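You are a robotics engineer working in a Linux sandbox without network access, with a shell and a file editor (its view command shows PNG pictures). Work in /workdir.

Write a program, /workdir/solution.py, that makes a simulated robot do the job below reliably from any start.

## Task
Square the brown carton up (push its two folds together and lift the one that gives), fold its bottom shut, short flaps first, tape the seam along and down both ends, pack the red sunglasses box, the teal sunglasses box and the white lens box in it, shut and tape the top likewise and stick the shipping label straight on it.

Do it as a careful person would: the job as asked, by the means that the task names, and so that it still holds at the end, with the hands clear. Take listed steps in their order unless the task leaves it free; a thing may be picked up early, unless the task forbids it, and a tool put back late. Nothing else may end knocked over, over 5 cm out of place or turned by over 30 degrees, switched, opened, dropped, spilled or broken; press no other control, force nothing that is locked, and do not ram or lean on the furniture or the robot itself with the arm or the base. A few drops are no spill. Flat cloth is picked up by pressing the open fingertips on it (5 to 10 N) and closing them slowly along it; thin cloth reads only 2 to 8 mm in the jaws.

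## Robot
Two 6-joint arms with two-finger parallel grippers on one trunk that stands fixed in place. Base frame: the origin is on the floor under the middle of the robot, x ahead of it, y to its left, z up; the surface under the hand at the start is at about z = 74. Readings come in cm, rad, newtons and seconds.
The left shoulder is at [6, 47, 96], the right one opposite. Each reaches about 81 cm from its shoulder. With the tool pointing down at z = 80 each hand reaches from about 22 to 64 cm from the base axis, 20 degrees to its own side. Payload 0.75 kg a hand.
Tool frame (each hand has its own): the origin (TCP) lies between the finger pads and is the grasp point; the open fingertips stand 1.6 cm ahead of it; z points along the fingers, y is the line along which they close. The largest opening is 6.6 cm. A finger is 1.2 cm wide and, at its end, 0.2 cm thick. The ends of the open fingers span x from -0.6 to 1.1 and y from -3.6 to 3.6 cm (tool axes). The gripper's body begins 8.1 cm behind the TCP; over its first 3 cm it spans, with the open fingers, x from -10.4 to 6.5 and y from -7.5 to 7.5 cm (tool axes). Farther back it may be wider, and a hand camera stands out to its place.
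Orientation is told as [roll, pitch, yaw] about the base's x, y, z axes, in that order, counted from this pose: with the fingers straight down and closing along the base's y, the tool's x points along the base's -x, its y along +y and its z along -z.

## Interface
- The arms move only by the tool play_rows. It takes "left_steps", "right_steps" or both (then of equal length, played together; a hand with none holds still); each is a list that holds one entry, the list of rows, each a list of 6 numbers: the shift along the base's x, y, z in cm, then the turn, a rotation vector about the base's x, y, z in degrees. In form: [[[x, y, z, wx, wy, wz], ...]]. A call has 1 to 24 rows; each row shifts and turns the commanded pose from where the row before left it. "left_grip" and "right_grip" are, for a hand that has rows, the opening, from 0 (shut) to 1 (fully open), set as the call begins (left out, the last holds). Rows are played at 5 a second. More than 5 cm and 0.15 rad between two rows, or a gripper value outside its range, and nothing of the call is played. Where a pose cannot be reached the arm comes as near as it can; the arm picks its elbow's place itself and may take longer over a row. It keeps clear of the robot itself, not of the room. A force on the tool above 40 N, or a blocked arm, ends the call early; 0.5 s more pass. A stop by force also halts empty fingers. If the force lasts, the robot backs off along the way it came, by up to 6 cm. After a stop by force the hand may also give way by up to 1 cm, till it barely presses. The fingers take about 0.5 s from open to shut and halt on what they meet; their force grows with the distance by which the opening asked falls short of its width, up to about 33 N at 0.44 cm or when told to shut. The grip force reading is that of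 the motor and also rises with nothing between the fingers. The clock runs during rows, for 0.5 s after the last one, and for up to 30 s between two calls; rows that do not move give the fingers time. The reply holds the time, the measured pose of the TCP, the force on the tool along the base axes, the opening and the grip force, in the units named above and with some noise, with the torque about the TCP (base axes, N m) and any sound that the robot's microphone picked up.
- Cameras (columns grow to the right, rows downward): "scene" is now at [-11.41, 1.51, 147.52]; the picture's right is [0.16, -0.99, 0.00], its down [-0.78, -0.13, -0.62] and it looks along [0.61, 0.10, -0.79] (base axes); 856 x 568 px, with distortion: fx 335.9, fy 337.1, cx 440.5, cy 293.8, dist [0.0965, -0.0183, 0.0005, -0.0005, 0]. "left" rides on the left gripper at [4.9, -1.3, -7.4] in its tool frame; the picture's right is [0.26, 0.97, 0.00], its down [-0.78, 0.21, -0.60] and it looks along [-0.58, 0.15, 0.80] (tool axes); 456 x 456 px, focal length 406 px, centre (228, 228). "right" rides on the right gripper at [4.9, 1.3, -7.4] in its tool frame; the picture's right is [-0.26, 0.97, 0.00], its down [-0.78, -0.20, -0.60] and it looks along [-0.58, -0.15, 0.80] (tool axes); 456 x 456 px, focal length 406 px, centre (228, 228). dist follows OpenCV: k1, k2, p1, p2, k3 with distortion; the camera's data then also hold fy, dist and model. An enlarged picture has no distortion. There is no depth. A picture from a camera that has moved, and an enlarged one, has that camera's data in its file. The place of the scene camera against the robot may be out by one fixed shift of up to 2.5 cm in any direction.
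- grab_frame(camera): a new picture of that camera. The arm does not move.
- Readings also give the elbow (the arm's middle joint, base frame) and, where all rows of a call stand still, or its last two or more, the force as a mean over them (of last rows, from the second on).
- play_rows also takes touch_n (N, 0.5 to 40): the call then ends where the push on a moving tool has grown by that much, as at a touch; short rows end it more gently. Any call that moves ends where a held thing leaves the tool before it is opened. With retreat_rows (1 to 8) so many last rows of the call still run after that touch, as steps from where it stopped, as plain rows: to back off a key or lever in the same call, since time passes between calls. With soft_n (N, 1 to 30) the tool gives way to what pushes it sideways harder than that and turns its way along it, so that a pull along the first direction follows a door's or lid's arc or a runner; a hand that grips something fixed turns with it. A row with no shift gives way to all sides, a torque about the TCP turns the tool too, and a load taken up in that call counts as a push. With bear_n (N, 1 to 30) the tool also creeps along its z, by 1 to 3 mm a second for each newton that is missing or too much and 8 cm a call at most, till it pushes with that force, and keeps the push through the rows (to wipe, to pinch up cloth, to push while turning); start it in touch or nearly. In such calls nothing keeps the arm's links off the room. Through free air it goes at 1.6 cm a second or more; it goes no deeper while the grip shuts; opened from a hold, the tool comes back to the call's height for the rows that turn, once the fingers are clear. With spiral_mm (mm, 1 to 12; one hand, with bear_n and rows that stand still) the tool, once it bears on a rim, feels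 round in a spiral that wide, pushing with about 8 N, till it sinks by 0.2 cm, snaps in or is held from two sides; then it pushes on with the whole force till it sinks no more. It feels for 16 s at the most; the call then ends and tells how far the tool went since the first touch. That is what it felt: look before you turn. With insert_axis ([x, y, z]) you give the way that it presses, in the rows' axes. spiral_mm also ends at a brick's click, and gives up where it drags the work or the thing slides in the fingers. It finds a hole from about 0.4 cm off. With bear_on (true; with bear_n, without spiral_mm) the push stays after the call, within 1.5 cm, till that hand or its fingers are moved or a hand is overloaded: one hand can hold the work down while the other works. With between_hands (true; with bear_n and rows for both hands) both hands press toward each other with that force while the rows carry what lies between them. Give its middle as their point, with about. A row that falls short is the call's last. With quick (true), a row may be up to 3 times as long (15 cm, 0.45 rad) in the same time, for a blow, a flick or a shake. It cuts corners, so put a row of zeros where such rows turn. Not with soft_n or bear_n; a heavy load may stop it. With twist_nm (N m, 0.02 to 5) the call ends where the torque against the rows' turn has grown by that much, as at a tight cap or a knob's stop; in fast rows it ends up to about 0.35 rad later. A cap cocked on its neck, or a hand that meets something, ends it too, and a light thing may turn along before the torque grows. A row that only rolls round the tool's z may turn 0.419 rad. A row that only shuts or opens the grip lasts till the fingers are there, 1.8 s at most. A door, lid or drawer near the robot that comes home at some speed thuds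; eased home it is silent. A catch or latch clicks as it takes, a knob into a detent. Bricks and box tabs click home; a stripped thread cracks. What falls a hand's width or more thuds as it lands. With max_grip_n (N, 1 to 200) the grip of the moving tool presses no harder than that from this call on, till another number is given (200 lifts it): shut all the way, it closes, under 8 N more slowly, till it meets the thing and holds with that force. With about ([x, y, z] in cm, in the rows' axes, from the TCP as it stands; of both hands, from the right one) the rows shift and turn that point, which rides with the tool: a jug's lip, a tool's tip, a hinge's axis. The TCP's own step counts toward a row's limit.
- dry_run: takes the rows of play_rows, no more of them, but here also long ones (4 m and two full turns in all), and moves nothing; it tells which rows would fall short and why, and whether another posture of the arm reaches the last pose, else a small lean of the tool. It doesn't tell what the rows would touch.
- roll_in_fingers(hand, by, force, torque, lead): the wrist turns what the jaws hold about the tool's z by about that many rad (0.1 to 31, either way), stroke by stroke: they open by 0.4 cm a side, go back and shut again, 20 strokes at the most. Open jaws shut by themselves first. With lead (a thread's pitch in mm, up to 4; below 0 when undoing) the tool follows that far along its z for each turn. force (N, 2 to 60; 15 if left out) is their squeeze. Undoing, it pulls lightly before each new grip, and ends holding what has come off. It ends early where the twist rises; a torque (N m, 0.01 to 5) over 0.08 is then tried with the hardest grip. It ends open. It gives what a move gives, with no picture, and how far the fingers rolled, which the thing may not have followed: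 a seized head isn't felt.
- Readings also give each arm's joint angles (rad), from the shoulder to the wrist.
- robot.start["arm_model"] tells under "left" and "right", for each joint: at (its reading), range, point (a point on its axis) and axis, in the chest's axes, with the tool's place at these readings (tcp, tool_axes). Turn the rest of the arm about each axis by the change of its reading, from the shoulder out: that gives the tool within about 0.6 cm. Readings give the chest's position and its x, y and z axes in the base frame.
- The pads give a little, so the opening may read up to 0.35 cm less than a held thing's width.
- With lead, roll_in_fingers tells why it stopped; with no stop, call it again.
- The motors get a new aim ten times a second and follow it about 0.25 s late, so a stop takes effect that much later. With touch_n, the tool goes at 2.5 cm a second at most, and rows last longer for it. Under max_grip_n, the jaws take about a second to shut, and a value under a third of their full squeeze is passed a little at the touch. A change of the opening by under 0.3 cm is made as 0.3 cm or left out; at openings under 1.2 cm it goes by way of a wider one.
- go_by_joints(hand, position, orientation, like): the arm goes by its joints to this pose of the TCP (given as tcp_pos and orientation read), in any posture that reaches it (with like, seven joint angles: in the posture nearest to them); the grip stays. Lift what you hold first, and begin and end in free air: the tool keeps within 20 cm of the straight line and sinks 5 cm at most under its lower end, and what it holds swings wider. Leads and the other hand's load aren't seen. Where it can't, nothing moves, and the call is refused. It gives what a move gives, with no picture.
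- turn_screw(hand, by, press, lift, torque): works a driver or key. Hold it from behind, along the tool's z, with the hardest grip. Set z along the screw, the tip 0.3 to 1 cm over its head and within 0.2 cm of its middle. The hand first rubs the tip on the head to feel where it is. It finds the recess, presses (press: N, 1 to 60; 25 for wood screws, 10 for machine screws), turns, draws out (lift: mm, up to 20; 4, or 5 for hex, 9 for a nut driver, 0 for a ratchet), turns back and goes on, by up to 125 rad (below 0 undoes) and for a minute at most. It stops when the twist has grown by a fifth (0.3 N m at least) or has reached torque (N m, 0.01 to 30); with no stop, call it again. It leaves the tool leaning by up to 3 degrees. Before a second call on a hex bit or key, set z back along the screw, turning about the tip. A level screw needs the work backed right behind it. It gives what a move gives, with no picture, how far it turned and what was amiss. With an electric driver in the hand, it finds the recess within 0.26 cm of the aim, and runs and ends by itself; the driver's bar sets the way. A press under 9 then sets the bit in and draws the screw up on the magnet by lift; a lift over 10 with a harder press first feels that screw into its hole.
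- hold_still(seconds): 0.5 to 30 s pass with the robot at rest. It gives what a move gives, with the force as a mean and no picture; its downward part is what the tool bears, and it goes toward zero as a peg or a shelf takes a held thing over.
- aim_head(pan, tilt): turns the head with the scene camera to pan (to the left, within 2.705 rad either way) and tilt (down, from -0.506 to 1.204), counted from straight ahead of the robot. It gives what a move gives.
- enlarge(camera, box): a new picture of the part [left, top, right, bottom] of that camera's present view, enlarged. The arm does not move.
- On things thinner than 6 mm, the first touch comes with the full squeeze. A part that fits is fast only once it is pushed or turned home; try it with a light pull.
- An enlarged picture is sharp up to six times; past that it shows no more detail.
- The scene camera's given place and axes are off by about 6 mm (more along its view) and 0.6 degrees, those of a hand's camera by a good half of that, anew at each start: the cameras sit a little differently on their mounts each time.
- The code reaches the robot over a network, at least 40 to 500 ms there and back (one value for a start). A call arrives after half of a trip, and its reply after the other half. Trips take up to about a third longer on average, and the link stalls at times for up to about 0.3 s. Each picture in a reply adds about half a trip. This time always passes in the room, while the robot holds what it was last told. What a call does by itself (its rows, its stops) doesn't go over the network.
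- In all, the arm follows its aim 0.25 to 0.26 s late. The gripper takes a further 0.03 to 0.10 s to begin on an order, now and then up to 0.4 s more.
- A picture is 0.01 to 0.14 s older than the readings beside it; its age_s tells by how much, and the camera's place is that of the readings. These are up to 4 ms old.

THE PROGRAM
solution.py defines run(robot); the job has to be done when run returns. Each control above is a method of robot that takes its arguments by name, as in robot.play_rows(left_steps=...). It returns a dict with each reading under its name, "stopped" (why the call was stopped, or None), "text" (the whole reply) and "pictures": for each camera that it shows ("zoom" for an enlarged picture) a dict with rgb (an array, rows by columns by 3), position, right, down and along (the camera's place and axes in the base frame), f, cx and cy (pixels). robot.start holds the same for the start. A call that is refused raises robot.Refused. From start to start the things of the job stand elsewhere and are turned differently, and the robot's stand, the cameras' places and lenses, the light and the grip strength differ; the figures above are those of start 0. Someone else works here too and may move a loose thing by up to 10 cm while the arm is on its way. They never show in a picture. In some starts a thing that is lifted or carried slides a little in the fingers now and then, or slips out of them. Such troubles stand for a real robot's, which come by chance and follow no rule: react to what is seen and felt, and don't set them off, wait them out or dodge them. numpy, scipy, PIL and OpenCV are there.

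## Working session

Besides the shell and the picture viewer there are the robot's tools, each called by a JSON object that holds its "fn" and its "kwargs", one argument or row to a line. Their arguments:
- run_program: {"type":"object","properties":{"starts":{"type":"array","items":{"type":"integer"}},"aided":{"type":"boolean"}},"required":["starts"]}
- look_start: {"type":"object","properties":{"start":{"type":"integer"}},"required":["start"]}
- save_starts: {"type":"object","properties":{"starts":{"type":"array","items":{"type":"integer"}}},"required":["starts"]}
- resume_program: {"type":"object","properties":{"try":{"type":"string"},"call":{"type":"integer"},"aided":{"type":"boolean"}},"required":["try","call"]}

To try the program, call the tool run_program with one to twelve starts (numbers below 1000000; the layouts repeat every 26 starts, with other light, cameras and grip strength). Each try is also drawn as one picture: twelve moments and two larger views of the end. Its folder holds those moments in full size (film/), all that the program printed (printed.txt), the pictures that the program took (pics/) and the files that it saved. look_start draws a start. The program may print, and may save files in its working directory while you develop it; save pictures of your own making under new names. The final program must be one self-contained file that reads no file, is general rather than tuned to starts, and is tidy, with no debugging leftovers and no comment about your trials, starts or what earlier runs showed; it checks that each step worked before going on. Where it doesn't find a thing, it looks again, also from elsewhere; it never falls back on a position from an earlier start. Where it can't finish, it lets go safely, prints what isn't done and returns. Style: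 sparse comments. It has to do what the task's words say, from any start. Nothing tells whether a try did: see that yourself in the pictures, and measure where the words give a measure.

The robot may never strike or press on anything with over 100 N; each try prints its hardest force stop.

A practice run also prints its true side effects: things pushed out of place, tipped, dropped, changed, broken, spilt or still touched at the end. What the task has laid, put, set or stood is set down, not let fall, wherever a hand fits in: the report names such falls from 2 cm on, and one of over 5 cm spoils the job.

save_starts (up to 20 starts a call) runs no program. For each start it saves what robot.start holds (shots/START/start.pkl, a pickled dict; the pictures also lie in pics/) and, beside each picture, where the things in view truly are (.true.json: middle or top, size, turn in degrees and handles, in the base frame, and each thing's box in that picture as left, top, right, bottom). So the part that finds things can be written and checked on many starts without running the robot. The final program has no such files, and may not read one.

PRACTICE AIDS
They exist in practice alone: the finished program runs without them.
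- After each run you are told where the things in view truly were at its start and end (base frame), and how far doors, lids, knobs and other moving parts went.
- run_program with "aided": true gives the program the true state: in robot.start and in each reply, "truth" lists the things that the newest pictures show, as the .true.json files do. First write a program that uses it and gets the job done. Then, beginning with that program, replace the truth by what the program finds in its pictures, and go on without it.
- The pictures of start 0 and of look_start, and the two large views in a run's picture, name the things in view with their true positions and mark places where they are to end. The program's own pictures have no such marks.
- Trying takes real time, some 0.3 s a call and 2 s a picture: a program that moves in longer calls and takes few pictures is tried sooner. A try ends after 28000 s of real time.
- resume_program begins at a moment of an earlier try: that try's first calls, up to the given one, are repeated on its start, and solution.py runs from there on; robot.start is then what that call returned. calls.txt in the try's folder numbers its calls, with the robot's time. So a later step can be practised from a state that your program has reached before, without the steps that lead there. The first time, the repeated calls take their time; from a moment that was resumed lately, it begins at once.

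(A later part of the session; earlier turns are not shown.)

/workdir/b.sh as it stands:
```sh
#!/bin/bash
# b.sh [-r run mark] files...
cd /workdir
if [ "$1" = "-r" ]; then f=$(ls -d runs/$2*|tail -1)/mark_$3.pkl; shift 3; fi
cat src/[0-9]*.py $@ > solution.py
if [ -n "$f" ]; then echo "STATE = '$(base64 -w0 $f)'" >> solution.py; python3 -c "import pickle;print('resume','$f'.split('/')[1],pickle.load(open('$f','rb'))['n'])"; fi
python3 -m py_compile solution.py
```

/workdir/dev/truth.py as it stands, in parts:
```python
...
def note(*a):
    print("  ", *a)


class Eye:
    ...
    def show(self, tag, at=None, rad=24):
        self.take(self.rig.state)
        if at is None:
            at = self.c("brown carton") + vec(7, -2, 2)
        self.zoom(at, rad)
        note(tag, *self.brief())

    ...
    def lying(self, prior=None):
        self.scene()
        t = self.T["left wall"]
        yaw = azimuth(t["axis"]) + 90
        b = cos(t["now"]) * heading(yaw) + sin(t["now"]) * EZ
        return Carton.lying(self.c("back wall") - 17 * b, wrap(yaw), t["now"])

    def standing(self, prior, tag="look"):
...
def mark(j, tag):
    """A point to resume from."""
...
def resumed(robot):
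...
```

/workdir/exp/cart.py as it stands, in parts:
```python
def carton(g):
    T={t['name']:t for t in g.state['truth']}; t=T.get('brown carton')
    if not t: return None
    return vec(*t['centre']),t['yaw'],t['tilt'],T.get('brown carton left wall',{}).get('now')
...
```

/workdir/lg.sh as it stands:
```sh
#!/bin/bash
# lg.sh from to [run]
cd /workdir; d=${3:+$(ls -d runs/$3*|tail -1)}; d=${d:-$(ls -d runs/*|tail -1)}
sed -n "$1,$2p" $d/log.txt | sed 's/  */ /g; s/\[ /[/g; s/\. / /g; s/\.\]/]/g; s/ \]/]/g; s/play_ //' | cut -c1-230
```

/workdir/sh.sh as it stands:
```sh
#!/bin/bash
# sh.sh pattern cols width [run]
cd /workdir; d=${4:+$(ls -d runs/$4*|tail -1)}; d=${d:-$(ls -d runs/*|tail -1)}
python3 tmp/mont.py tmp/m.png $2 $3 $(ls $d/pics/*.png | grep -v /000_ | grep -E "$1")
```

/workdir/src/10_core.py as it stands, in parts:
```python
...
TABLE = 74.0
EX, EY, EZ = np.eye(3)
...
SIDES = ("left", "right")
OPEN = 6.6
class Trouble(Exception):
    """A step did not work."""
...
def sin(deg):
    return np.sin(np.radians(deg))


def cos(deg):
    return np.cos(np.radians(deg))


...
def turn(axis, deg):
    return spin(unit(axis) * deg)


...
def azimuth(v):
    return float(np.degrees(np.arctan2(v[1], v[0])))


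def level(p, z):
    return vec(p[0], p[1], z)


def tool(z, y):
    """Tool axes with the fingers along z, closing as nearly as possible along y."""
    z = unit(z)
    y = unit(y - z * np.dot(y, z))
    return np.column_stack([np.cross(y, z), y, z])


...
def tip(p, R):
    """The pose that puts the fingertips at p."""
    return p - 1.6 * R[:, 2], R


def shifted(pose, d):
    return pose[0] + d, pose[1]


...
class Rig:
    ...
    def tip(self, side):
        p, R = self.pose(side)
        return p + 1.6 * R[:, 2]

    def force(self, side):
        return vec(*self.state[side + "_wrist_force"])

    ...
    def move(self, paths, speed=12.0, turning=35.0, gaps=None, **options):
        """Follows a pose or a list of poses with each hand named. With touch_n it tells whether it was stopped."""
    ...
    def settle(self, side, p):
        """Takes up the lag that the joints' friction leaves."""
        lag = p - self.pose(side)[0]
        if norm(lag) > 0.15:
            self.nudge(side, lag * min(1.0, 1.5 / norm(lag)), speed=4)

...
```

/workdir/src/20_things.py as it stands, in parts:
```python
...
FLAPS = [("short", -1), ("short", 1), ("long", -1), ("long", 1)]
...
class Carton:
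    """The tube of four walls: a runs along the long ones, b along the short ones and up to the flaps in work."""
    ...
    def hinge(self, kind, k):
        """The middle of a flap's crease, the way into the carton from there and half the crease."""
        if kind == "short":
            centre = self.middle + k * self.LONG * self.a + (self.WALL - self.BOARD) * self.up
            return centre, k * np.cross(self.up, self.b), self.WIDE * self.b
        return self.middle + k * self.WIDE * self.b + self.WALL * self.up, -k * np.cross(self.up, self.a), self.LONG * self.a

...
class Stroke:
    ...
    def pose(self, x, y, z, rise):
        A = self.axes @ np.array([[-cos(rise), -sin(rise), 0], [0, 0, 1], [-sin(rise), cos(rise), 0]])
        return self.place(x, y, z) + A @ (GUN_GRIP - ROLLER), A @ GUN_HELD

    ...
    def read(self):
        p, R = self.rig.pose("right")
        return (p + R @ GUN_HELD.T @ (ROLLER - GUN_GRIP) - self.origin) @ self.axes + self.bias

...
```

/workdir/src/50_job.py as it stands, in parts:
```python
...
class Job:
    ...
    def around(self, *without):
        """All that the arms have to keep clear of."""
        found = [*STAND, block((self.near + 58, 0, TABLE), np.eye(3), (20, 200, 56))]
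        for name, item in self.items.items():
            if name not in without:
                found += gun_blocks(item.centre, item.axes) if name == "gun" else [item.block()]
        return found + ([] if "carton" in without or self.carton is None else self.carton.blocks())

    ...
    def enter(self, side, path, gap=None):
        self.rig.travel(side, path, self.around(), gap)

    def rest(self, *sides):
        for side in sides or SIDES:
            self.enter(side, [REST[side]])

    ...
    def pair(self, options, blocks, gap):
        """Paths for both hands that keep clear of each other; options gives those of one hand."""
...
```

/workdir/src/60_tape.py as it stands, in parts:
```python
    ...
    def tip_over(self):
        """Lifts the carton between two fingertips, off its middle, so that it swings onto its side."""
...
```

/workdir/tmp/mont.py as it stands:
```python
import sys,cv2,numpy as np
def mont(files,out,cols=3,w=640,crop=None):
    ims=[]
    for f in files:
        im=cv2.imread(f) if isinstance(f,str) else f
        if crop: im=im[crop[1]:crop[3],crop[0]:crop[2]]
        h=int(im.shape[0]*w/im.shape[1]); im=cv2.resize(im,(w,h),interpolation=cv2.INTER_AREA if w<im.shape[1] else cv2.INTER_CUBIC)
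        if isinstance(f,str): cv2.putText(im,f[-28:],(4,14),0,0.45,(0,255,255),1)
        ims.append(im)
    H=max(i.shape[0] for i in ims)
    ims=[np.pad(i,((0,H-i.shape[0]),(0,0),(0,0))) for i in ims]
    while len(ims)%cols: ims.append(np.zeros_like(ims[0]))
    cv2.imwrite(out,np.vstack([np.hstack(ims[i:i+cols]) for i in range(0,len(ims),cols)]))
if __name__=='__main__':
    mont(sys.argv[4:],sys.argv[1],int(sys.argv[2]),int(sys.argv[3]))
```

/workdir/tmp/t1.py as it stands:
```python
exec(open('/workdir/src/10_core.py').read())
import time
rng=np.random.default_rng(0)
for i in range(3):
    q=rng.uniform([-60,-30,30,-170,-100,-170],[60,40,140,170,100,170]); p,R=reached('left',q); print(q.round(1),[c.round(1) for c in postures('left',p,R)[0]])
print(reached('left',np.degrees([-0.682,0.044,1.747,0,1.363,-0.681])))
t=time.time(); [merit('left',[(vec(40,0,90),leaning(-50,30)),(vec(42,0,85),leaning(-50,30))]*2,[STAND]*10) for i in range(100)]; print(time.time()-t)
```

```bash
cd /workdir && cat src/60_tape.py dev/truth.py dev/t6.py dev/t1.py
```

```text
    # ------------------------------------------------------------ the tape

    def take_gun(self):
        rig = self.rig
        gun = self.items["gun"] = self.eye.gun()
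        at = gun.at(*GUN_GRIP), gun.axes @ GUN_TAKEN
        self.enter("right", [shifted(at, 9 * EZ), at], 4.6)
        rig.move({"right": at}, speed=5)
        rig.settle("right", at[0])
        rig.grip("right", 0, max_grip_n=200)
        self.gun_place = self.items.pop("gun"), rig.aim["right"]
        rig.nudge("right", 15 * EZ, speed=5)
        rig.load["right"] = np.c_[(GUN_BALLS[:, :3] - GUN_GRIP) @ GUN_HELD, GUN_BALLS[:, 3]]

    def return_gun(self):
        rig, (gun, at) = self.rig, self.gun_place
        self.enter("right", [shifted(at, 15 * EZ), at])
        rig.move({"right": shifted(at, 6 * EZ)}, speed=6)
        rig.move({"right": at}, speed=2)
        self.eye.show("gun down", gun.centre, 16)
        rig.grip("right", 4.6)
        rig.load["right"], self.items["gun"] = np.zeros((0, 4)), gun
        rig.nudge("right", 10 * EZ, speed=6)

    def hold_seam(self, stroke):
        """Presses both long flaps shut with the left fingers, near the end that is taped last."""
        rig, (way, across, _) = self.rig, stroke.axes.T
        gun = np.vstack([rig.balls("right", stroke.pose(x, 0, 1, rise), 2.2) for x, rise in ((-13, 100), (-7, 92), (-2, 85))])
        options = []
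        for lean, q, x in product((20, 30, 40, 50), (1, -1), (7, 8.5, 10)):
            R = tool(-cos(lean) * EZ - sin(lean) * way, q * across)
            options.append((lean / 60 + (x - 7) / 6, [tip(stroke.place(x, 0, z), R) for z in (9, 3, 0)]))
        hold = self.plan("left", options, self.around("carton"), OPEN, [gun])
        self.enter("left", hold, OPEN)
        rig.move({"left": hold[1]}, speed=5)
        rig.move({"left": shifted(hold[2], 0.5 * EZ)}, speed=3, gaps={"left": 4.0})
        rig.move({"left": shifted(hold[2], -2.2 * EZ)}, speed=3, gaps={"left": 3.0})
        self.carton.flaps = dict.fromkeys(FLAPS, 90.0)

    def hold_beside(self, stroke):
        """Holds the carton down beside the seam."""
        rig, (way, across, _) = self.rig, stroke.axes.T
        gun = np.vstack([rig.balls("right", pose) for pose in stroke.path()[3:]])
        options = []
        for lean, aside, q, x in product((20, 30, 40, 50), range(-30, 31, 15), (1, -1), (-3, 0, 3, 6)):
            R = tool(-cos(lean) * EZ + sin(lean) * across + sin(aside) * way, q * way)
            options.append((lean / 80 + abs(aside) / 60, [tip(stroke.place(x, -6.3, z), R) for z in (5, 0)]))
        hold = self.plan("left", options, self.around("carton"), 4.0, [gun])
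        rig.nudge("left", 4 * EZ + 2 * way, speed=5)
        self.enter("left", hold, 4.0)
        rig.move({"left": shifted(hold[1], -1.6 * EZ)}, speed=4)

    def align(self, stroke):
        stroke.bias[1] = (self.eye.roller(stroke.place(*stroke.read())) - stroke.origin) @ stroke.axes[:, 1] - stroke.read()[1] + stroke.bias[1]

    def lay_tape(self, stroke):
        """Rolls up one end, along the seam and down the other end. The roller's readings tell where the edges are."""
        self.enter("right", stroke.path())
        self.align(stroke)
        for _ in range(3):
            stroke.step(0, 0.8 * np.clip(-6.5 - stroke.read()[2], -8, 8))
        wall = stroke.press(1)
        stroke.climb(-2.0, 1)
        at = stroke.climb(2.4)
        at = stroke.step(wall + 2.9 - at[0], 0.5, 86)
        at = stroke.step(wall + 2.9 - at[0], 2.0 - stroke.aim[2])
        for x, rise in ((wall + 2.9, 86), (wall + 2.9, 86), (wall + 2.1, 86), (-9, 86), (-6, 84), (-3, 82), (0, 75), (3, 66), (6, 55), (8.5, 44), (10, 35)):
            if at[2] < -2.2:
                raise Trouble("the roller has left the top")
            at = stroke.step(x - at[0], at[2] - stroke.aim[2] + np.interp(rise, [35, 86], [-1.2, 0.0]), rise)
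            note("along", at, stroke.aim, self.rig.force("right"))
            if x == -3:
                self.hold_beside(stroke)
                self.align(stroke)
                at = stroke.read()
        top = at[2]
        while at[2] > top - 0.55 and at[0] < stroke.END + 3:
            at = stroke.step(0.6, rise=33)
        note("edge", at, stroke.aim)
        stroke.step(1.5, -2.0)
        stroke.press(-1)
        stroke.climb(top - 7.3, -1)
        stroke.climb(top - 3.0, -1)
        stroke.climb(top + 1.2)
        stroke.step(0, 6)
        self.eye.show("taped", stroke.origin, 20)
        self.rig.nudge("left", 6 * EZ, speed=6)
        self.rest("left")
        self.rig.move({"right": [stroke.pose(x, 0, 9, rise) for x, rise in ((8, 45), (0, 70), (-12, 90))]}, speed=10, turning=20)

    # ------------------------------------------------------------ turning the carton over

    def tip_over(self):
        """Lifts the carton between two fingertips, off its middle, so that it swings onto its side."""
        K, rig, ends = self.carton, self.rig, self.ends("short")
        away = K.b * np.sign(K.b[0])
        yaw = azimuth(away) - 90
        goal = Carton.lying(self.place + (-1, -3, 0), -52, 90)
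        start, end = level(K.middle - 6.2 * away, TABLE + 11.5), level(goal.middle - 2 * goal.up, TABLE + 14.7)
        steps = [(0, 0), (0, 5), (0.15, 10), (0.6, 10), (0.9, 6.5), (1, 3.2)]

        def options(side):
            _, u, _ = K.hinge(*ends[side])
            for lean, aside, roll in product((40, 50, 60), range(-30, 46, 15), range(0, 360, 30)):
                R = tool(sin(lean) * u - cos(lean) * EZ + np.tan(np.radians(aside)) * away, away) @ turn(EZ, roll)
                if min(arm_balls(side, *tip(vec(0, 0, 0), R))[:-5] @ np.r_[-u, -1]) > 0.2:
                    turns = [(level(start + t * (end - start), start[2] + z), turn(EZ, t * (goal.yaw - yaw))) for t, z in steps]
                    path = [tip(p - 12.36 * Q @ u, Q @ R) for p, Q in turns]
                    yield abs(lean - 55) / 30 + abs(aside) / 50, [shifted(path[0], -3 * u)] + path + [shifted(path[-1], -4 * u)], u, (lean, aside, roll)

        plan = self.pair(options, self.around("carton"), 0.0)
        paths, inward = ({s: plan[s][i] for s in SIDES} for i in (0, 1))
        for s in SIDES:
            self.enter(s, paths[s], 0)
            rig.settle(s, paths[s][0][0])
        spans = []
        while len(spans) < 3 or spans[-3] - spans[-1] > 0.8 or spans[-1] > 27:
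            if len(spans) > 9:
                raise Trouble("the carton isn't between the hands")
            rig.move({s: shifted(rig.aim[s], (0.6 if spans else 1.5) * inward[s]) for s in SIDES}, speed=3)
            spans.append((rig.tip("right") - rig.tip("left")) @ inward["left"])
            note("span", spans[-1], rig.force("left"), rig.force("right"))
        lag = {s: rig.aim[s][0] - paths[s][1][0] for s in SIDES}
        for i in (2, 3, 4, 5, 6):
            rig.move({s: shifted(paths[s][i], lag[s]) for s in SIDES}, speed=4)
            self.eye.show("tip %d" % i, K.middle, 24)
        rig.move({s: shifted(paths[s][-1], lag[s]) for s in SIDES}, speed=3)
        self.carton = goal


np.set_printoptions(suppress=True, precision=2, linewidth=200)


def note(*a):
    print("  ", *a)


class Eye:
    def __init__(self, rig):
        self.rig, self.T, self.cam = rig, {}, None
        self.take(rig.state)

    def take(self, r):
        self.T.update({t["name"].replace("brown carton ", ""): t for t in r.get("truth", [])})
        return r

    def scene(self):
        self.cam = self.take(self.rig.robot.grab_frame(camera="scene"))["pictures"]["scene"]

    def zoom(self, P, rad):
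        if self.cam is None:
            self.scene()
        c = self.cam
        d = np.array(P) - c["position"]
        z = d @ c["along"]
        x, y = d @ c["right"] / z, d @ c["down"] / z
        q = x * x + y * y
        k = 1 + c["dist"][0] * q + c["dist"][1] * q * q
        u, v, r = c["cx"] + c["f"] * x * k, c["cy"] + c["f"] * y * k, rad * c["f"] / z
        return self.take(self.rig.robot.enlarge(camera="scene", box=[int(max(0, u - 1.5 * r)), int(max(0, v - r)), int(min(856, u + 1.5 * r)), int(min(568, v + r))]))["pictures"]["zoom"]

    def angles(self):
        self.take(self.rig.state)
        return self.brief()

    def brief(self):
        t = self.T.get("brown carton", {})
        return {k.replace("bottom flap", "B").replace("top flap", "T").replace(" ", ""): round(v["now"]) for k, v in sorted(self.T.items())
                if "now" in v and abs(v["now"]) >= 2 and k not in ("back wall", "right wall")}, t.get("centre"), t.get("yaw"), t.get("tilt")

    def show(self, tag, at=None, rad=24):
        self.take(self.rig.state)
        if at is None:
            at = self.c("brown carton") + vec(7, -2, 2)
        self.zoom(at, rad)
        note(tag, *self.brief())

    def c(self, k):
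        return vec(*self.T[k]["centre"]) if k in self.T else vec(42, -15, 80)

    def survey(self):
        self.scene()
        names = {"red sunglasses box": "red", "teal sunglasses box": "teal", "white lens box": "white", "red tape gun": "gun", "label feeder": "feeder"}
        return {v: Item(self.c(k), self.T[k]["yaw"], self.T[k]["size"]) for k, v in names.items() if k in self.T}

    def box(self, name, prior, side):
        self.take(self.rig.state)
        t = self.T[[k for k in self.T if k.startswith(name) and k.endswith("box")][0]]
        return Item(t["centre"], prior.yaw + wrap(t["yaw"] - prior.yaw, 180), prior.size)

    def gun(self):
        self.scene()
        t = self.T["red tape gun"]
        return Item(t["centre"], t["yaw"], GUN)

    def gun_in_hand(self, A0):
        self.take(self.rig.state)
        t = self.T["red tape gun"]
        c, h = vec(*t["centre"]), vec(*t["handles"][0])

        def res(w):
            A = spin(w) @ A0
            return np.r_[(A @ vec(-9.4, -1.75, 0) + c - h) / .05, wrap(azimuth(A[:, 0]) - t["yaw"]) * np.hypot(*A[:2, 0]) / .4, (np.degrees(np.arccos(A[2, 2])) - t["tilt"]) / .4, w / 20]
        w = least_squares(res, np.zeros(3)).x
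        return c, spin(w) @ A0, A0.T @ w

    def roller(self, guess):
        p, R = self.rig.pose("right")
        c, A, w = self.gun_in_hand(R @ GUN_HELD.T)
        note("gun err", w.round(), "roller err", c + A @ ROLLER - guess, "gap", self.rig.gap("right"))
        return c + A @ ROLLER

    def lying(self, prior=None):
        self.scene()
        t = self.T["left wall"]
        yaw = azimuth(t["axis"]) + 90
        b = cos(t["now"]) * heading(yaw) + sin(t["now"]) * EZ
        return Carton.lying(self.c("back wall") - 17 * b, wrap(yaw), t["now"])

    def standing(self, prior, tag="look"):
        self.T = {}
        self.scene()
        self.show(tag, prior.middle + 3 * EZ)
        corner = ([t["now"] if n != "back wall" else 180 - t["now"] for n, t in self.T.items() if n.endswith(" wall")] + [90])[0]
        front = self.T["brown carton"]
        end = "bottom" if prior.middle[2] > 84 else "top"
        a = heading(front["yaw"])
        b = heading(front["yaw"] + (corner if end == "bottom" else -corner))
        middle = self.c("brown carton") + 8.6 * b
        names = dict(zip(FLAPS, ("left", "right", "front", "back")))
        if a @ prior.a < 0:
            a, names["short", -1], names["short", 1] = -a, "right", "left"
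        if np.cross(a, b)[2] < 0:
            b, names["long", -1], names["long", 1] = -b, "back", "front"
        return Carton(level(middle, prior.middle[2]), a, EZ, wrap(azimuth(b) - azimuth(a)),
                      {f: self.T.get("%s %s flap" % (n, end), {"now": prior.flaps[f]})["now"] for f, n in names.items()})


EDGES = {0: (24, 51), 1: (22.5, 38), 2: (23, 34), 3: (19, 36.5), 4: (18, 28), 5: (29, 45), 6: (18, 43), 7: (24.5, 44), 8: (21, 28), 9: (18, 39), 10: (25, 34.5), 11: (25, 36), 12: (21, 29)}
MIDS = {0: (44, -10), 1: (37, -21), 2: (50, -28), 3: (35, -28), 4: (40, -32), 5: (50, -14), 6: (33, -16), 7: (42, -17), 8: (36, -26), 9: (33, -22), 10: (45, -24), 11: (51, -25), 12: (45, -35)}


def setup(robot, k=None):
    j = Job(robot if type(robot).__name__ == 'Fake' else Logged(robot))
    j.items = j.eye.survey()
    if k is None:
        j.near, j.edge = 22, 30
        j.rest()
        j.items = j.eye.survey()
        j.carton = j.eye.lying()
        k = min(MIDS, key=lambda k: norm(j.carton.middle[:2] - MIDS[k]))
    j.near, j.edge = EDGES[k]
    print("layout", k, list(j.items))
    return j


class Logged:
    """Writes every call to log.txt."""
    def __init__(self, robot):
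        self.r, self.start, self.Refused, self.n, self.f, self.rig = robot, robot.start, robot.Refused, 0, open("log.txt", "w"), None

    def __getattr__(self, name):
        def call(**kw):
            s = getattr(self.r, name)(**kw)
            self.n += 1
            line = "%d %s %s" % (self.n, name[:5], {k: (round(v, 2) if isinstance(v, float) else v) for k, v in kw.items() if "steps" not in k and k not in ("position", "orientation", "like", "box")} or "")
            for side in SIDES:
                if side + "_steps" in kw or kw.get("hand") == side or name == "hold_still":
                    R = Rotation.from_euler("xyz", s[side + "_orientation"]).as_matrix() @ DOWN
                    d = np.sum(kw.get(side + "_steps", [[[0] * 6]])[0], 0)
                    line += " %s d%s tip%s F%s g%.1f" % (side[0].upper(), np.round(d[:3], 1), np.round(vec(*s[side + "_tcp_pos"]) + 1.6 * R[:, 2], 1), np.round(s[side + "_wrist_force"]), s[side + "_finger_gap"])
            self.f.write(line + (" STOP " + str(s["stopped"]) if s.get("stopped") else "") + " " + str(s.get("sound", "") or "") + "\n")
            self.f.flush()
            return s
        return call


def mark(j, tag):
    """A point to resume from."""
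    import pickle
    def flat(o):
        return ("obj", type(o).__name__, o.__dict__) if isinstance(o, (Item, Carton)) else {k: flat(v) for k, v in o.items()} if isinstance(o, dict) else type(o)(map(flat, o)) if type(o) in (tuple, list) else o
    n = j.rig.robot.n + globals().get("BASE", 0)
    keep = {"job": flat({k: v for k, v in j.__dict__.items() if k not in ("rig", "eye")}), "aim": j.rig.aim, "lost": j.rig.lost, "load": j.rig.load, "n": n,
            "eye": flat({k: v for k, v in j.eye.__dict__.items() if k in ("T", "shift", "mounts", "view")})}
    pickle.dump(keep, open("mark_%s.pkl" % tag, "wb"))
    print("MARK", tag, n)
    j.rig.robot.f.write("MARK %s\n" % tag)


def resumed(robot):
    import pickle, base64
    global BASE
    def back(o):
        if isinstance(o, tuple) and len(o) == 3 and isinstance(o[0], str) and o[0] == "obj":
            x = object.__new__(globals()[o[1]]); x.__dict__.update(o[2]); return x
        return {k: back(v) for k, v in o.items()} if isinstance(o, dict) else type(o)(map(back, o)) if type(o) in (tuple, list) else o
    keep = pickle.loads(base64.b64decode(STATE))
    j = Job(Logged(robot))
    j.__dict__.update(back(keep["job"])); j.eye.__dict__.update(back(keep["eye"]))
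    j.rig.aim, j.rig.lost, BASE = keep["aim"], keep["lost"], keep["n"]
    j.rig.load = keep.get("load", j.rig.load)
    return j


def run(robot):
    j = resumed(robot); g = j.rig
    s = Stroke(g, j.carton)
    j.lay_tape(s); mark(j, "laid")
    j.return_gun(); j.rest(); j.carton = j.eye.standing(j.carton); mark(j, "taped")
    j.carton.flaps = dict.fromkeys(FLAPS, 90.0)
    j.tip_over(); j.rest(); j.eye.show("lying", j.carton.middle); mark(j, "tipped")


def run(robot):
    j = setup(robot)
    goal = j.flat_spot(); print(j.carton.middle, j.carton.yaw, "->", goal.centre, goal.yaw)
    j.make_room(goal); j.rest("left"); mark(j, "room")
    if norm(level(goal.centre - j.carton.middle, 0)) > 1:
        j.shift_flat(goal); j.carton = j.eye.lying(); print("shifted", j.carton.middle, j.carton.yaw)
    mark(j, "flat")
    j.open_up(0.42); j.carton = j.eye.lying(); j.eye.show("lying")
    j.rest("left"); mark(j, "lying")
    j.stand_up()
    j.rest(); j.carton = j.eye.standing(j.carton); mark(j, "standing")
```

```bash
cd /workdir && cat > dev/t8.py <<'EOF'


def run(robot):
    j = resumed(robot); g = j.rig
    j.carton = j.eye.standing(j.carton)
    j.carton.flaps = dict.fromkeys(FLAPS, 90.0)
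    j.tip_over(); j.rest(); j.eye.show("lying", j.carton.middle); mark(j, "tipped")
EOF
./b.sh -r 060 taped dev/truth.py dev/t8.py; ls runs | tail -5
```

```text
resume 060_start1 292
062_start1
063_start1
063_start2
063_start3
063_start5
```

{"fn": "resume_program", "kwargs": {
  "try": "060_start1",
  "call": 292,
  "aided": true
}}

```text
start 1: the program ran to its end; ended at 681 s after 29 calls; force stops 0; side effects: none; picture: runs/064_start1/film.png
truly, at the start (base frame, cm): brown carton middle [34.7, -12.3, 74.2], turned -76.0 degrees; red sunglasses box middle [41.1, 8.3, 76.1], turned 13.0 degrees; brown carton inside top [30.4, -13.4, 82.8], turned -76.0 degrees; teal sunglasses box middle [43.6, 19.9, 76.1], turned 9.0 degrees; white lens box middle [59.5, 5.6, 76.0], turned -164.0 degrees; shipping label middle [58.3, 22.5, 81.5], turned -93.0 degrees; brown carton left wall middle [33.9, -8.9, 74.9], turned to 2.0 degrees (shut 90.0, open 0.0); brown carton left bottom flap middle [25.2, -11.1, 74.9], turned to 0.0 degrees (shut 90.0, open 0.0); brown carton front bottom flap middle [25.6, -14.6, 74.2], turned to 0.0 degrees (shut 90.0, open 0.0); brown carton left top flap middle [42.6, -6.7, 74.9], turned to 0.0 degrees (shut 90.0, open 0.0); brown carton back wall middle [39.0, -28.7, 75.2], turned to 178.0 degrees (shut 90.0, open 0.0); brown carton back bottom flap middle [29.9, -31.1, 75.2], turned to 0.0 degrees (shut 90.0, open 0.0); brown carton front top flap middle [43.8, -10.0, 74.2], turned to 0.0 degrees (shut 90.0, open 0.0); brown carton back top flap middle [48.1, -26.4, 75.2], turned to 0.0 degrees (shut 90.0, open 0.0); label feeder middle [60.9, 22.4, 77.7], turned -93.0 degrees
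truly, at the end (base frame, cm): brown carton middle [41.3, -19.6, 87.6], turned -41.0 degrees; red sunglasses box middle [34.4, 28.0, 76.1], turned 16.0 degrees; brown carton inside top [47.0, -13.0, 92.1], turned -41.0 degrees; teal sunglasses box middle [43.6, 19.9, 76.1], turned 9.0 degrees; white lens box middle [59.5, 5.6, 76.0], turned -164.0 degrees; shipping label middle [58.3, 22.5, 81.5], turned -93.0 degrees; red tape gun middle [46.1, -54.6, 76.9], turned 8.0 degrees; brown carton front bottom flap middle [44.1, -16.3, 92.7], turned to 90.2 degrees (shut 90.0, open 0.0)
truly, parts that move: brown carton left wall turns from 90 (shut) to 0 (open) degrees: 2 at the start, 2 to 89 on the way, 88.9 at the end; brown carton left bottom flap turns from 90 (shut) to 0 (open) degrees: 0 at the start, 0 to 90 on the way, 89.9 at the end; brown carton front bottom flap turns from 90 (shut) to 0 (open) degrees: 0 at the start, 0 to 90.3 on the way, 90.2 at the end; brown carton left top flap turns from 90 (shut) to 0 (open) degrees: 0 at the start, -0.9 to 0 on the way, -0.9 at the end; brown carton back wall turns from 90 (shut) to 0 (open) degrees: 178 at the start, 91 to 178 on the way, 91.1 at the end; brown carton back bottom flap turns from 90 (shut) to 0 (open) degrees: 0 at the start, 0 to 90.3 on the way, 90.2 at the end; brown carton front top flap turns from 90 (shut) to 0 (open) degrees: 0 at the start, -0.7 to 2.3 on the way, 0.6 at the end; brown carton back top flap turns from 90 (shut) to 0 (open) degrees: 0 at the start, 0 to 0 on the way, 0 at the end
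   look {'frontB': 90, 'rightB': 90} [34.9, -16.6, 87.6] -41.0 90
   pair 2.0 [(50, 15, 0), (50, 15, 0)]
   span 28.165861580448247 [-0.9  3.4  1.9] [ 3.3  0.4 -1. ]
   span 26.972772946799438 [-0.1  4.2  1.2] [ 4.8  1.3 -1.8]
   span 25.798893222655153 [-1.   2.6  0.5] [ 6.2 -0.7 -2. ]
   span 25.082817937529285 [-3.6  6.2  1.6] [ 7.9 -2.  -1.7]
   span 25.03592001434142 [-7.9 10.6  1. ] [11.7 -5.3 -1.4]
   tip 2 {'backB': 90, 'frontB': 90, 'leftB': 90, 'leftwall': 89, 'rightB': 90} [34.9, -16.2, 88.1] -38.0 90
   tip 3 {'backB': 90, 'frontB': 90, 'leftB': 90, 'leftwall': 89, 'rightB': 90} [36.2, -16.9, 87.6] -37.0 90
   tip 4 {'backB': 90, 'frontB': 90, 'leftB': 90, 'leftwall': 89, 'rightB': 90} [37.5, -16.7, 87.6] -40.0 90
   tip 5 {'backB': 90, 'frontB': 90, 'leftB': 90, 'leftwall': 89, 'rightB': 90} [39.4, -17.2, 87.7] -40.0 90
   tip 6 {'backB': 90, 'frontB': 90, 'leftB': 90, 'leftwall': 89, 'rightB': 90} [39.7, -17.4, 87.9] -40.0 90
   lying {'backB': 90, 'frontB': 90, 'leftB': 90, 'leftwall': 89, 'rightB': 90} [41.3, -19.6, 87.6] -41.0 90
MARK tipped 321
```

```bash
cd /workdir && ./lg.sh 1 40; ./sh.sh 'zoom' 3 1500
```

```text
1 grab_ {'camera': 'scene'} 
2 enlar {'camera': 'scene'} 
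3 {'left_grip': 0.0} L d[0 0 0] tip[27.1 51.9 106.2] F[0 -0 -0] g0.0 
4 L d[6.6 -47.9 -9.7] tip[34.7 4.5 96.7] F[-3 3 1] g0.0 
5 L d[-9.9 -8.4 -11.8] tip[25.1 -4.6 85.5] F[0 0 1] g0.0 
6 L d[-0.2 -0.1 -0] tip[24.9 -4.6 85.3] F[-0 1 1] g0.0 
7 {'right_grip': 0.0} R d[0 0 0] tip[27.3 -52 106.7] F[1 -0 0] g0.0 
8 R d[21.7 26 -21.5] tip[47.7 -25.1 85.8] F[-3 -0 -0] g0.0 
9 R d[0.3 0.3 -0.3] tip[48 -24.9 85.6] F[-4 -1 1] g0.0 
10 L d[1.1 -1 0] tip[25.7 -5.4 85] F[-1 3 2] g0.0 R d[-1.1 1 0] tip[47 -23.9 84.5] F[3 0 -1] g0.0 
11 L d[0.5 -0.4 0] tip[26.2 -5.8 85] F[-0 4 1] g0.0 R d[-0.5 0.4 0] tip[46.5 -23.5 84] F[5 1 -2] g0.0 
12 L d[0.5 -0.4 0] tip[26.7 -6.1 84.9] F[-1 3 0] g0.0 R d[-0.5 0.4 0] tip[46 -23.2 84] F[6 -1 -2] g0.0 
13 L d[0.5 -0.4 0] tip[26.9 -6.4 84.7] F[-4 6 2] g0.0 R d[-0.5 0.4 0] tip[45.7 -23 84.1] F[8 -2 -2] g0.0 
14 L d[0.5 -0.4 0] tip[26.8 -6.8 84.3] F[-8 11 1] g0.0 R d[-0.5 0.4 0] tip[45.8 -23.1 84.3] F[12 -5 -1] g0.0 
15 L d[0 0 5] tip[26.7 -6.7 86.8] F[-6 6 -2] g0.0 R d[0 0 5] tip[45.6 -23.1 88.9] F[5 -4 -1] g0.0 
16 enlar {'camera': 'scene'} 
17 L d[1 0.5 5] tip[28.5 -6.7 92.3] F[0 -1 -2] g0.0 R d[0.5 -0.1 5] tip[45.8 -22.5 93.6] F[0 -1 -2] g0.0 
18 enlar {'camera': 'scene'} 
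19 L d[3.1 1.3 0] tip[31.4 -5.7 92.9] F[1 -4 0] g0.0 R d[1.4 -0.3 0] tip[47.2 -22.6 93.9] F[1 -1 -1] g0.0 
20 enlar {'camera': 'scene'} 
21 L d[2.1 0.8 -3.5] tip[33.6 -5 91.6] F[-2 -1 1] g0.0 R d[0.9 -0.2 -3.5] tip[48.5 -22.5 92.7] F[1 0 4] g0.0 
22 enlar {'camera': 'scene'} 
23 L d[0.7 0.3 -3.3] tip[34.2 -4.9 88.3] F[-2 2 2] g0.0 R d[0.3 -0.1 -3.3] tip[49.5 -21.9 92.7] F[1 -1 26] g0.0 
24 enlar {'camera': 'scene'} 
25 L d[-3 2.6 0] tip[31.5 -1.9 86.3] F[2 -3 -2] g0.0 R d[3 -2.6 0] tip[52.6 -24.8 92.3] F[-1 -2 24] g0.0 
26 L d[-3.4 53.4 18.3] tip[27.5 52 106] F[2 0 1] g0.0 
27 L d[-0 -0 0] tip[27.4 51.9 106] F[2 0 2] g0.0 
28 R d[-25.2 -25.5 18.6] tip[27.5 -51.9 107] F[2 -0 1] g0.0 
29 enlar {'camera': 'scene'} 
MARK tipped
```

View /workdir/tmp/m.png

```text
read_image /workdir/tmp/m.png failed: ret.returncode=1, ret.stderr=b'convert: the picture is 4500x2991 pixels; each side may be at most 4096\n'
```

```bash
cd /workdir && ./sh.sh 'zoom' 3 520; cat tmp/mont.py
```

```text
import sys,cv2,numpy as np
def mont(files,out,cols=3,w=640,crop=None):
    ims=[]
    for f in files:
        im=cv2.imread(f) if isinstance(f,str) else f
        if crop: im=im[crop[1]:crop[3],crop[0]:crop[2]]
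        h=int(im.shape[0]*w/im.shape[1]); im=cv2.resize(im,(w,h),interpolation=cv2.INTER_AREA if w<im.shape[1] else cv2.INTER_CUBIC)
        if isinstance(f,str): cv2.putText(im,f[-28:],(4,14),0,0.45,(0,255,255),1)
        ims.append(im)
    H=max(i.shape[0] for i in ims)
    ims=[np.pad(i,((0,H-i.shape[0]),(0,0),(0,0))) for i in ims]
    while len(ims)%cols: ims.append(np.zeros_like(ims[0]))
    cv2.imwrite(out,np.vstack([np.hstack(ims[i:i+cols]) for i in range(0,len(ims),cols)]))
if __name__=='__main__':
    mont(sys.argv[4:],sys.argv[1],int(sys.argv[2]),int(sys.argv[3]))
```

View /workdir/tmp/m.png

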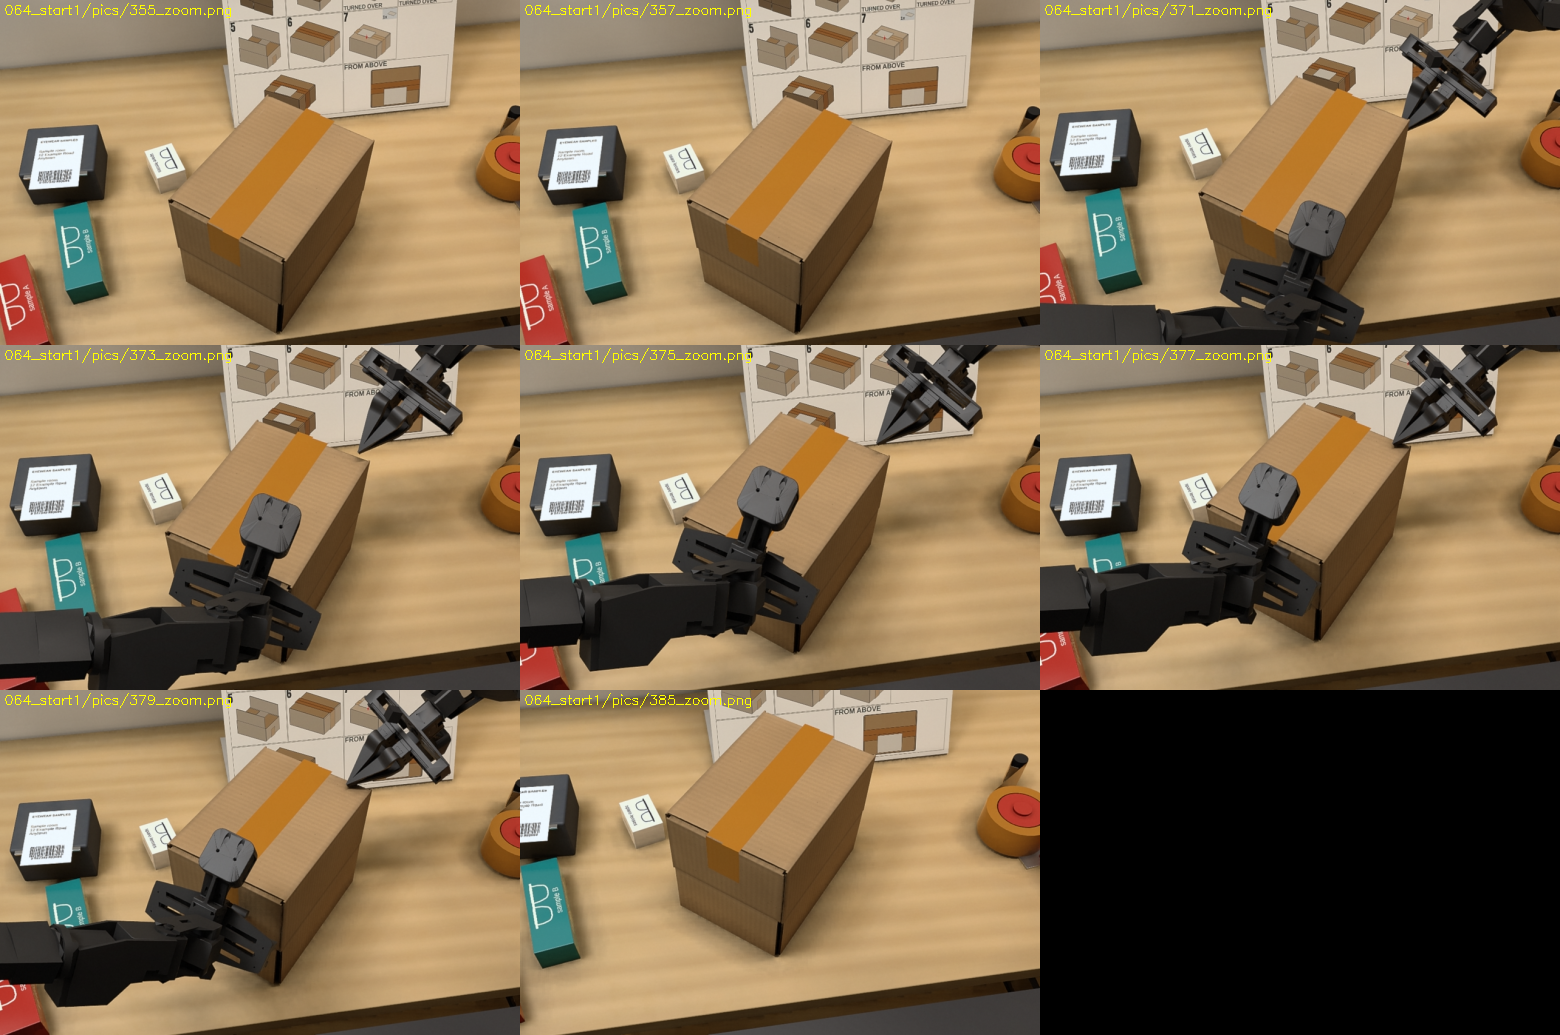

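```bash
cd /workdir && python3 - <<'EOF'
s=open('src/60_tape.py').read()
i=s.index('    def tip_over(self):')
s=s[:i]+'''    def tip_over(self):
        """Lifts the carton by a top corner of each end, between two finger pads, and rolls it onto its side."""
        K, rig, ends = self.carton, self.rig, self.ends("short")
        away = K.b * np.sign(K.b[0])
        axis, edge = np.cross(EZ, away), level(self.place - 9.6 * away, TABLE)
        start = K.top - 6.3 * away - 2.3 * EZ
        over = [edge + turn(axis, t - 90) @ (16.8 * away + 15.2 * EZ) for t in (50, 62, 76, 90)]
        steps = [(start, 0), (start + 4 * EZ, 0.25), (level((start + over[0]) / 2, over[0][2] + 1.5), 0.6), (over[0] + 1.5 * EZ, 1)] + [(p, 1) for p in over[1:]]

        def options(side):
            _, u, _ = K.hinge(*ends[side])
            for lean, first, swing, q in product((LEAN,), range(-60, 1, 15), (75, 60, 45, 30), (1, -1)):
                R = tool(sin(lean) * u - cos(lean) * EZ, q * (cos(lean) * u + sin(lean) * EZ))
                turned = [turn(axis, first + t * swing) @ R for _, t in steps]
                path = [tip(p - 12.36 * u + OPEN / 2 * q * S[:, 1], S) for (p, _), S in zip(steps, turned)]
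                ready = shifted(path[0], -2.5 * u)
                yield (75 - swing) / 50 + abs(first + 30) / 100, [shifted(ready, 5 * EZ), ready] + path + [shifted(path[-1], -3 * u)], u, (lean, first, swing, q)

        plan = self.pair(options, self.around("carton"), OPEN)
        paths, inward = ({s: plan[s][i] for s in SIDES} for i in (0, 1))
        for s in SIDES:
            self.enter(s, paths[s], OPEN)
            rig.move({s: paths[s][1]}, speed=6)
            rig.settle(s, paths[s][1][0])
        lag = {s: rig.aim[s][0] - paths[s][1][0] for s in SIDES}

        def span(i):
            return sum((paths[s][i][0] - rig.pose(s)[0]) @ inward[s] for s in SIDES)

        def squeeze(i):
            return sum((rig.aim[s][0] - rig.pose(s)[0]) @ inward[s] for s in SIDES) / 2

        spans = []
        while len(spans) < 3 or spans[-3] - spans[-1] > 0.5 or spans[-1] > 2.5:
            if len(spans) > 10:
                raise Trouble("the carton isn't between the hands")
            rig.move({s: shifted(rig.aim[s], (0.5 if spans else 1.5) * inward[s]) for s in SIDES}, speed=3)
            spans.append(span(2))
            note("span", spans[-1], squeeze(2), rig.force("left"), rig.force("right"))
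        lag = {s: rig.aim[s][0] - paths[s][2][0] for s in SIDES}
        for i in range(3, 9):
            rig.move({s: shifted(paths[s][i], lag[s]) for s in SIDES}, speed=4, turning=15)
            self.eye.show("tip %d %.2f %.2f" % (i, span(i), squeeze(i)), K.middle, 24)
        rig.move({s: shifted(paths[s][-1], lag[s]) for s in SIDES}, speed=3)
        rig.move({s: shifted(rig.aim[s], 7 * EZ) for s in SIDES})
        self.carton = Carton.lying(edge + 13.6 * away, azimuth(away) - 90, 90)
'''
open('src/60_tape.py','w').write(s)
EOF
cat > dev/t8.py <<'EOF'


LEAN = 50
def run(robot):
    j = resumed(robot); g = j.rig
    j.carton = j.eye.standing(j.carton)
    j.carton.flaps = dict.fromkeys(FLAPS, 90.0)
    j.tip_over(); j.rest(); j.eye.show("lying", j.carton.middle); mark(j, "tipped")
EOF
./b.sh -r 060 taped dev/truth.py dev/t8.py
```

```text
resume 060_start1 292
```

{"fn": "resume_program", "kwargs": {
  "try": "060_start1",
  "call": 292,
  "aided": true
}}

```text
start 1: the program ran to its end; ended at 687 s after 34 calls; force stops 0; side effects: none; picture: runs/065_start1/film.png
truly, at the start (base frame, cm): brown carton middle [34.7, -12.3, 74.2], turned -76.0 degrees; red sunglasses box middle [41.1, 8.3, 76.1], turned 13.0 degrees; brown carton inside top [30.4, -13.4, 82.8], turned -76.0 degrees; teal sunglasses box middle [43.6, 19.9, 76.1], turned 9.0 degrees; white lens box middle [59.5, 5.6, 76.0], turned -164.0 degrees; shipping label middle [58.3, 22.5, 81.5], turned -93.0 degrees; brown carton left wall middle [33.9, -8.9, 74.9], turned to 2.0 degrees (shut 90.0, open 0.0); brown carton left bottom flap middle [25.2, -11.1, 74.9], turned to 0.0 degrees (shut 90.0, open 0.0); brown carton front bottom flap middle [25.6, -14.6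, 74.2], turned to 0.0 degrees (shut 90.0, open 0.0); brown carton left top flap middle [42.6, -6.7, 74.9], turned to 0.0 degrees (shut 90.0, open 0.0); brown carton back wall middle [39.0, -28.7, 75.2], turned to 178.0 degrees (shut 90.0, open 0.0); brown carton back bottom flap middle [29.9, -31.1, 75.2], turned to 0.0 degrees (shut 90.0, open 0.0); brown carton front top flap middle [43.8, -10.0, 74.2], turned to 0.0 degrees (shut 90.0, open 0.0); brown carton back top flap middle [48.1, -26.4, 75.2], turned to 0.0 degrees (shut 90.0, open 0.0); label feeder middle [60.9, 22.4, 77.7], turned -93.0 degrees
truly, at the end (base frame, cm): brown carton middle [46.2, -6.2, 91.5], turned -40.0 degrees; red sunglasses box middle [34.4, 28.0, 76.1], turned 16.0 degrees; teal sunglasses box middle [43.6, 19.9, 76.1], turned 9.0 degrees; white lens box middle [59.5, 5.6, 76.0], turned -164.0 degrees; shipping label middle [58.3, 22.5, 81.5], turned -93.0 degrees; red tape gun middle [46.1, -54.6, 76.9], turned 8.0 degrees; brown carton front top flap middle [40.1, -13.4, 91.5], turned to 1.2 degrees (shut 90.0, open 0.0)
truly, parts that move: brown carton left wall turns from 90 (shut) to 0 (open) degrees: 2 at the start, 2 to 89 on the way, 88.9 at the end; brown carton left bottom flap turns from 90 (shut) to 0 (open) degrees: 0 at the start, 0 to 90 on the way, 90 at the end; brown carton front bottom flap turns from 90 (shut) to 0 (open) degrees: 0 at the start, 0 to 90.1 on the way, 90.1 at the end; brown carton left top flap turns from 90 (shut) to 0 (open) degrees: 0 at the start, -0.9 to 2.2 on the way, -0.1 at the end; brown carton back wall turns from 90 (shut) to 0 (open) degrees: 178 at the start, 91.1 to 178 on the way, 91.1 at the end; brown carton back bottom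 flap turns from 90 (shut) to 0 (open) degrees: 0 at the start, 0 to 90.3 on the way, 90.2 at the end; brown carton front top flap turns from 90 (shut) to 0 (open) degrees: 0 at the start, 0 to 1.2 on the way, 1.2 at the end; brown carton back top flap turns from 90 (shut) to 0 (open) degrees: 0 at the start, 0 to 6.2 on the way, 1.2 at the end
   look {'frontB': 90, 'rightB': 90} [34.9, -16.6, 87.6] -41.0 90
   pair 1.04 [(50, -60, 60, 1), (50, -60, 30, 1)]
   span 2.4185669794262177 0.2092719523965429 [-0.5  3.9  0.2] [ 3.2  0.3 -0.7]
   span 1.3552130466584544 0.17759498601266135 [0.8 5.4 0.5] [ 3.8  0.2 -1.8]
   span 0.30073766350139397 0.15035729443413123 [-0.1  4.9  1.1] [ 4.  -1.2 -0.2]
   span -0.7054956283054652 0.1472406485307017 [-1.8  6.9  0.1] [ 4.6 -0.8 -0.9]
   span -0.8530847401404655 0.5734460926132017 [-5.8 11.   1.9] [ 9.  -4.6 -2.3]
   span -0.9124266616696453 1.043775131848612 [-9.2 13.2  2.1] [11.7 -7.3 -2.6]
   tip 3 -0.89 1.06 {'backB': 90, 'frontB': 90, 'leftB': 90, 'leftwall': 89, 'rightB': 90} [34.6, -17.4, 91.1] -40.0 100
   tip 4 -0.81 1.09 {'backB': 90, 'frontB': 90, 'leftB': 90, 'leftwall': 89, 'rightB': 90} [34.5, -18.8, 95.0] -40.0 119
   tip 5 -0.91 1.04 {'backB': 90, 'frontB': 90, 'leftB': 90, 'leftwall': 89, 'rightB': 90} [34.5, -20.0, 95.8] -40.0 121
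   tip 6 -0.65 1.18 {'backB': 90, 'frontB': 90, 'leftB': 90, 'leftT': 2, 'leftwall': 89, 'rightB': 90} [37.7, -17.0, 94.9] -41.0 129
   tip 7 -0.56 1.22 {'backB': 90, 'backT': 6, 'frontB': 90, 'leftB': 90, 'leftwall': 89, 'rightB': 90} [41.7, -12.7, 95.4] -41.0 145
   tip 8 -0.58 1.21 {'backB': 90, 'backT': 2, 'frontB': 90, 'leftB': 90, 'leftwall': 89, 'rightB': 90} [46.2, -7.5, 92.5] -41.0 175
   lying {'backB': 90, 'backT': 2, 'frontB': 90, 'leftB': 90, 'leftwall': 89, 'rightB': 90} [46.2, -6.2, 91.5] -40.0 180
MARK tipped 326
```

```bash
cd /workdir && ./sh.sh 'zoom' 3 520; ./lg.sh 18 34
```

```text
18 L d[0.4 0.4 4.7] tip[27.4 -10.4 93.4] F[-6 -1 -1] g6.6 R d[0.2 0.2 4.4] tip[42.5 -23.1 94.7] F[6 -6 -3] g6.6 
19 enlar {'camera': 'scene'} 
20 L d[0.9 -0.2 3.9] tip[27.9 -11.2 96.9] F[-7 -1 -1] g6.6 R d[0.5 -0.7 3.7] tip[43 -23.9 98] F[6 -7 -2] g6.6 
21 enlar {'camera': 'scene'} 
22 L d[1.1 0.1 0.3] tip[28.7 -11.6 97.1] F[-6 0 -0] g6.6 R d[0.6 -0.6 0.4] tip[43.3 -24.8 99.7] F[4 -7 -0] g6.6 
23 enlar {'camera': 'scene'} 
24 L d[3 3.5 -2.6] tip[32 -8.2 96.4] F[-6 -0 6] g6.6 R d[3 3.5 -2.6] tip[46.5 -21.9 97.1] F[5 -8 3] g6.6 
25 enlar {'camera': 'scene'} 
26 L d[3.2 3.7 -2.5] tip[35.5 -4.4 95.4] F[-8 6 7] g6.6 R d[3.2 3.7 -2.5] tip[50 -18.3 94.7] F[6 -8 2] g6.6 
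27 enlar {'camera': 'scene'} 
28 L d[2.7 3.2 -3.6] tip[38.4 -1 91.3] F[-8 5 1] g6.6 R d[2.7 3.2 -3.6] tip[52.6 -15.1 90.6] F[1 -8 0] g6.6 
29 enlar {'camera': 'scene'} 
30 L d[-2.3 2 0] tip[36.9 1.3 89.7] F[2 -5 -1] g6.6 R d[2.3 -2 0] tip[53.5 -15.1 90.5] F[-7 -1 -1] g6.6 
31 L d[0 0 7] tip[36.7 1.4 96.2] F[1 1 -1] g6.6 R d[0 0 7] tip[53.7 -15.2 96.7] F[-6 -1 -1] g6.6 
32 L d[-8.8 50.1 8] tip[27.4 52 106] F[3 -0 1] g6.6 
33 R d[-27.3 -35.6 9.4] tip[27.3 -51.8 106.9] F[3 -0 2] g6.6 
34 enlar {'camera': 'scene'} 
```

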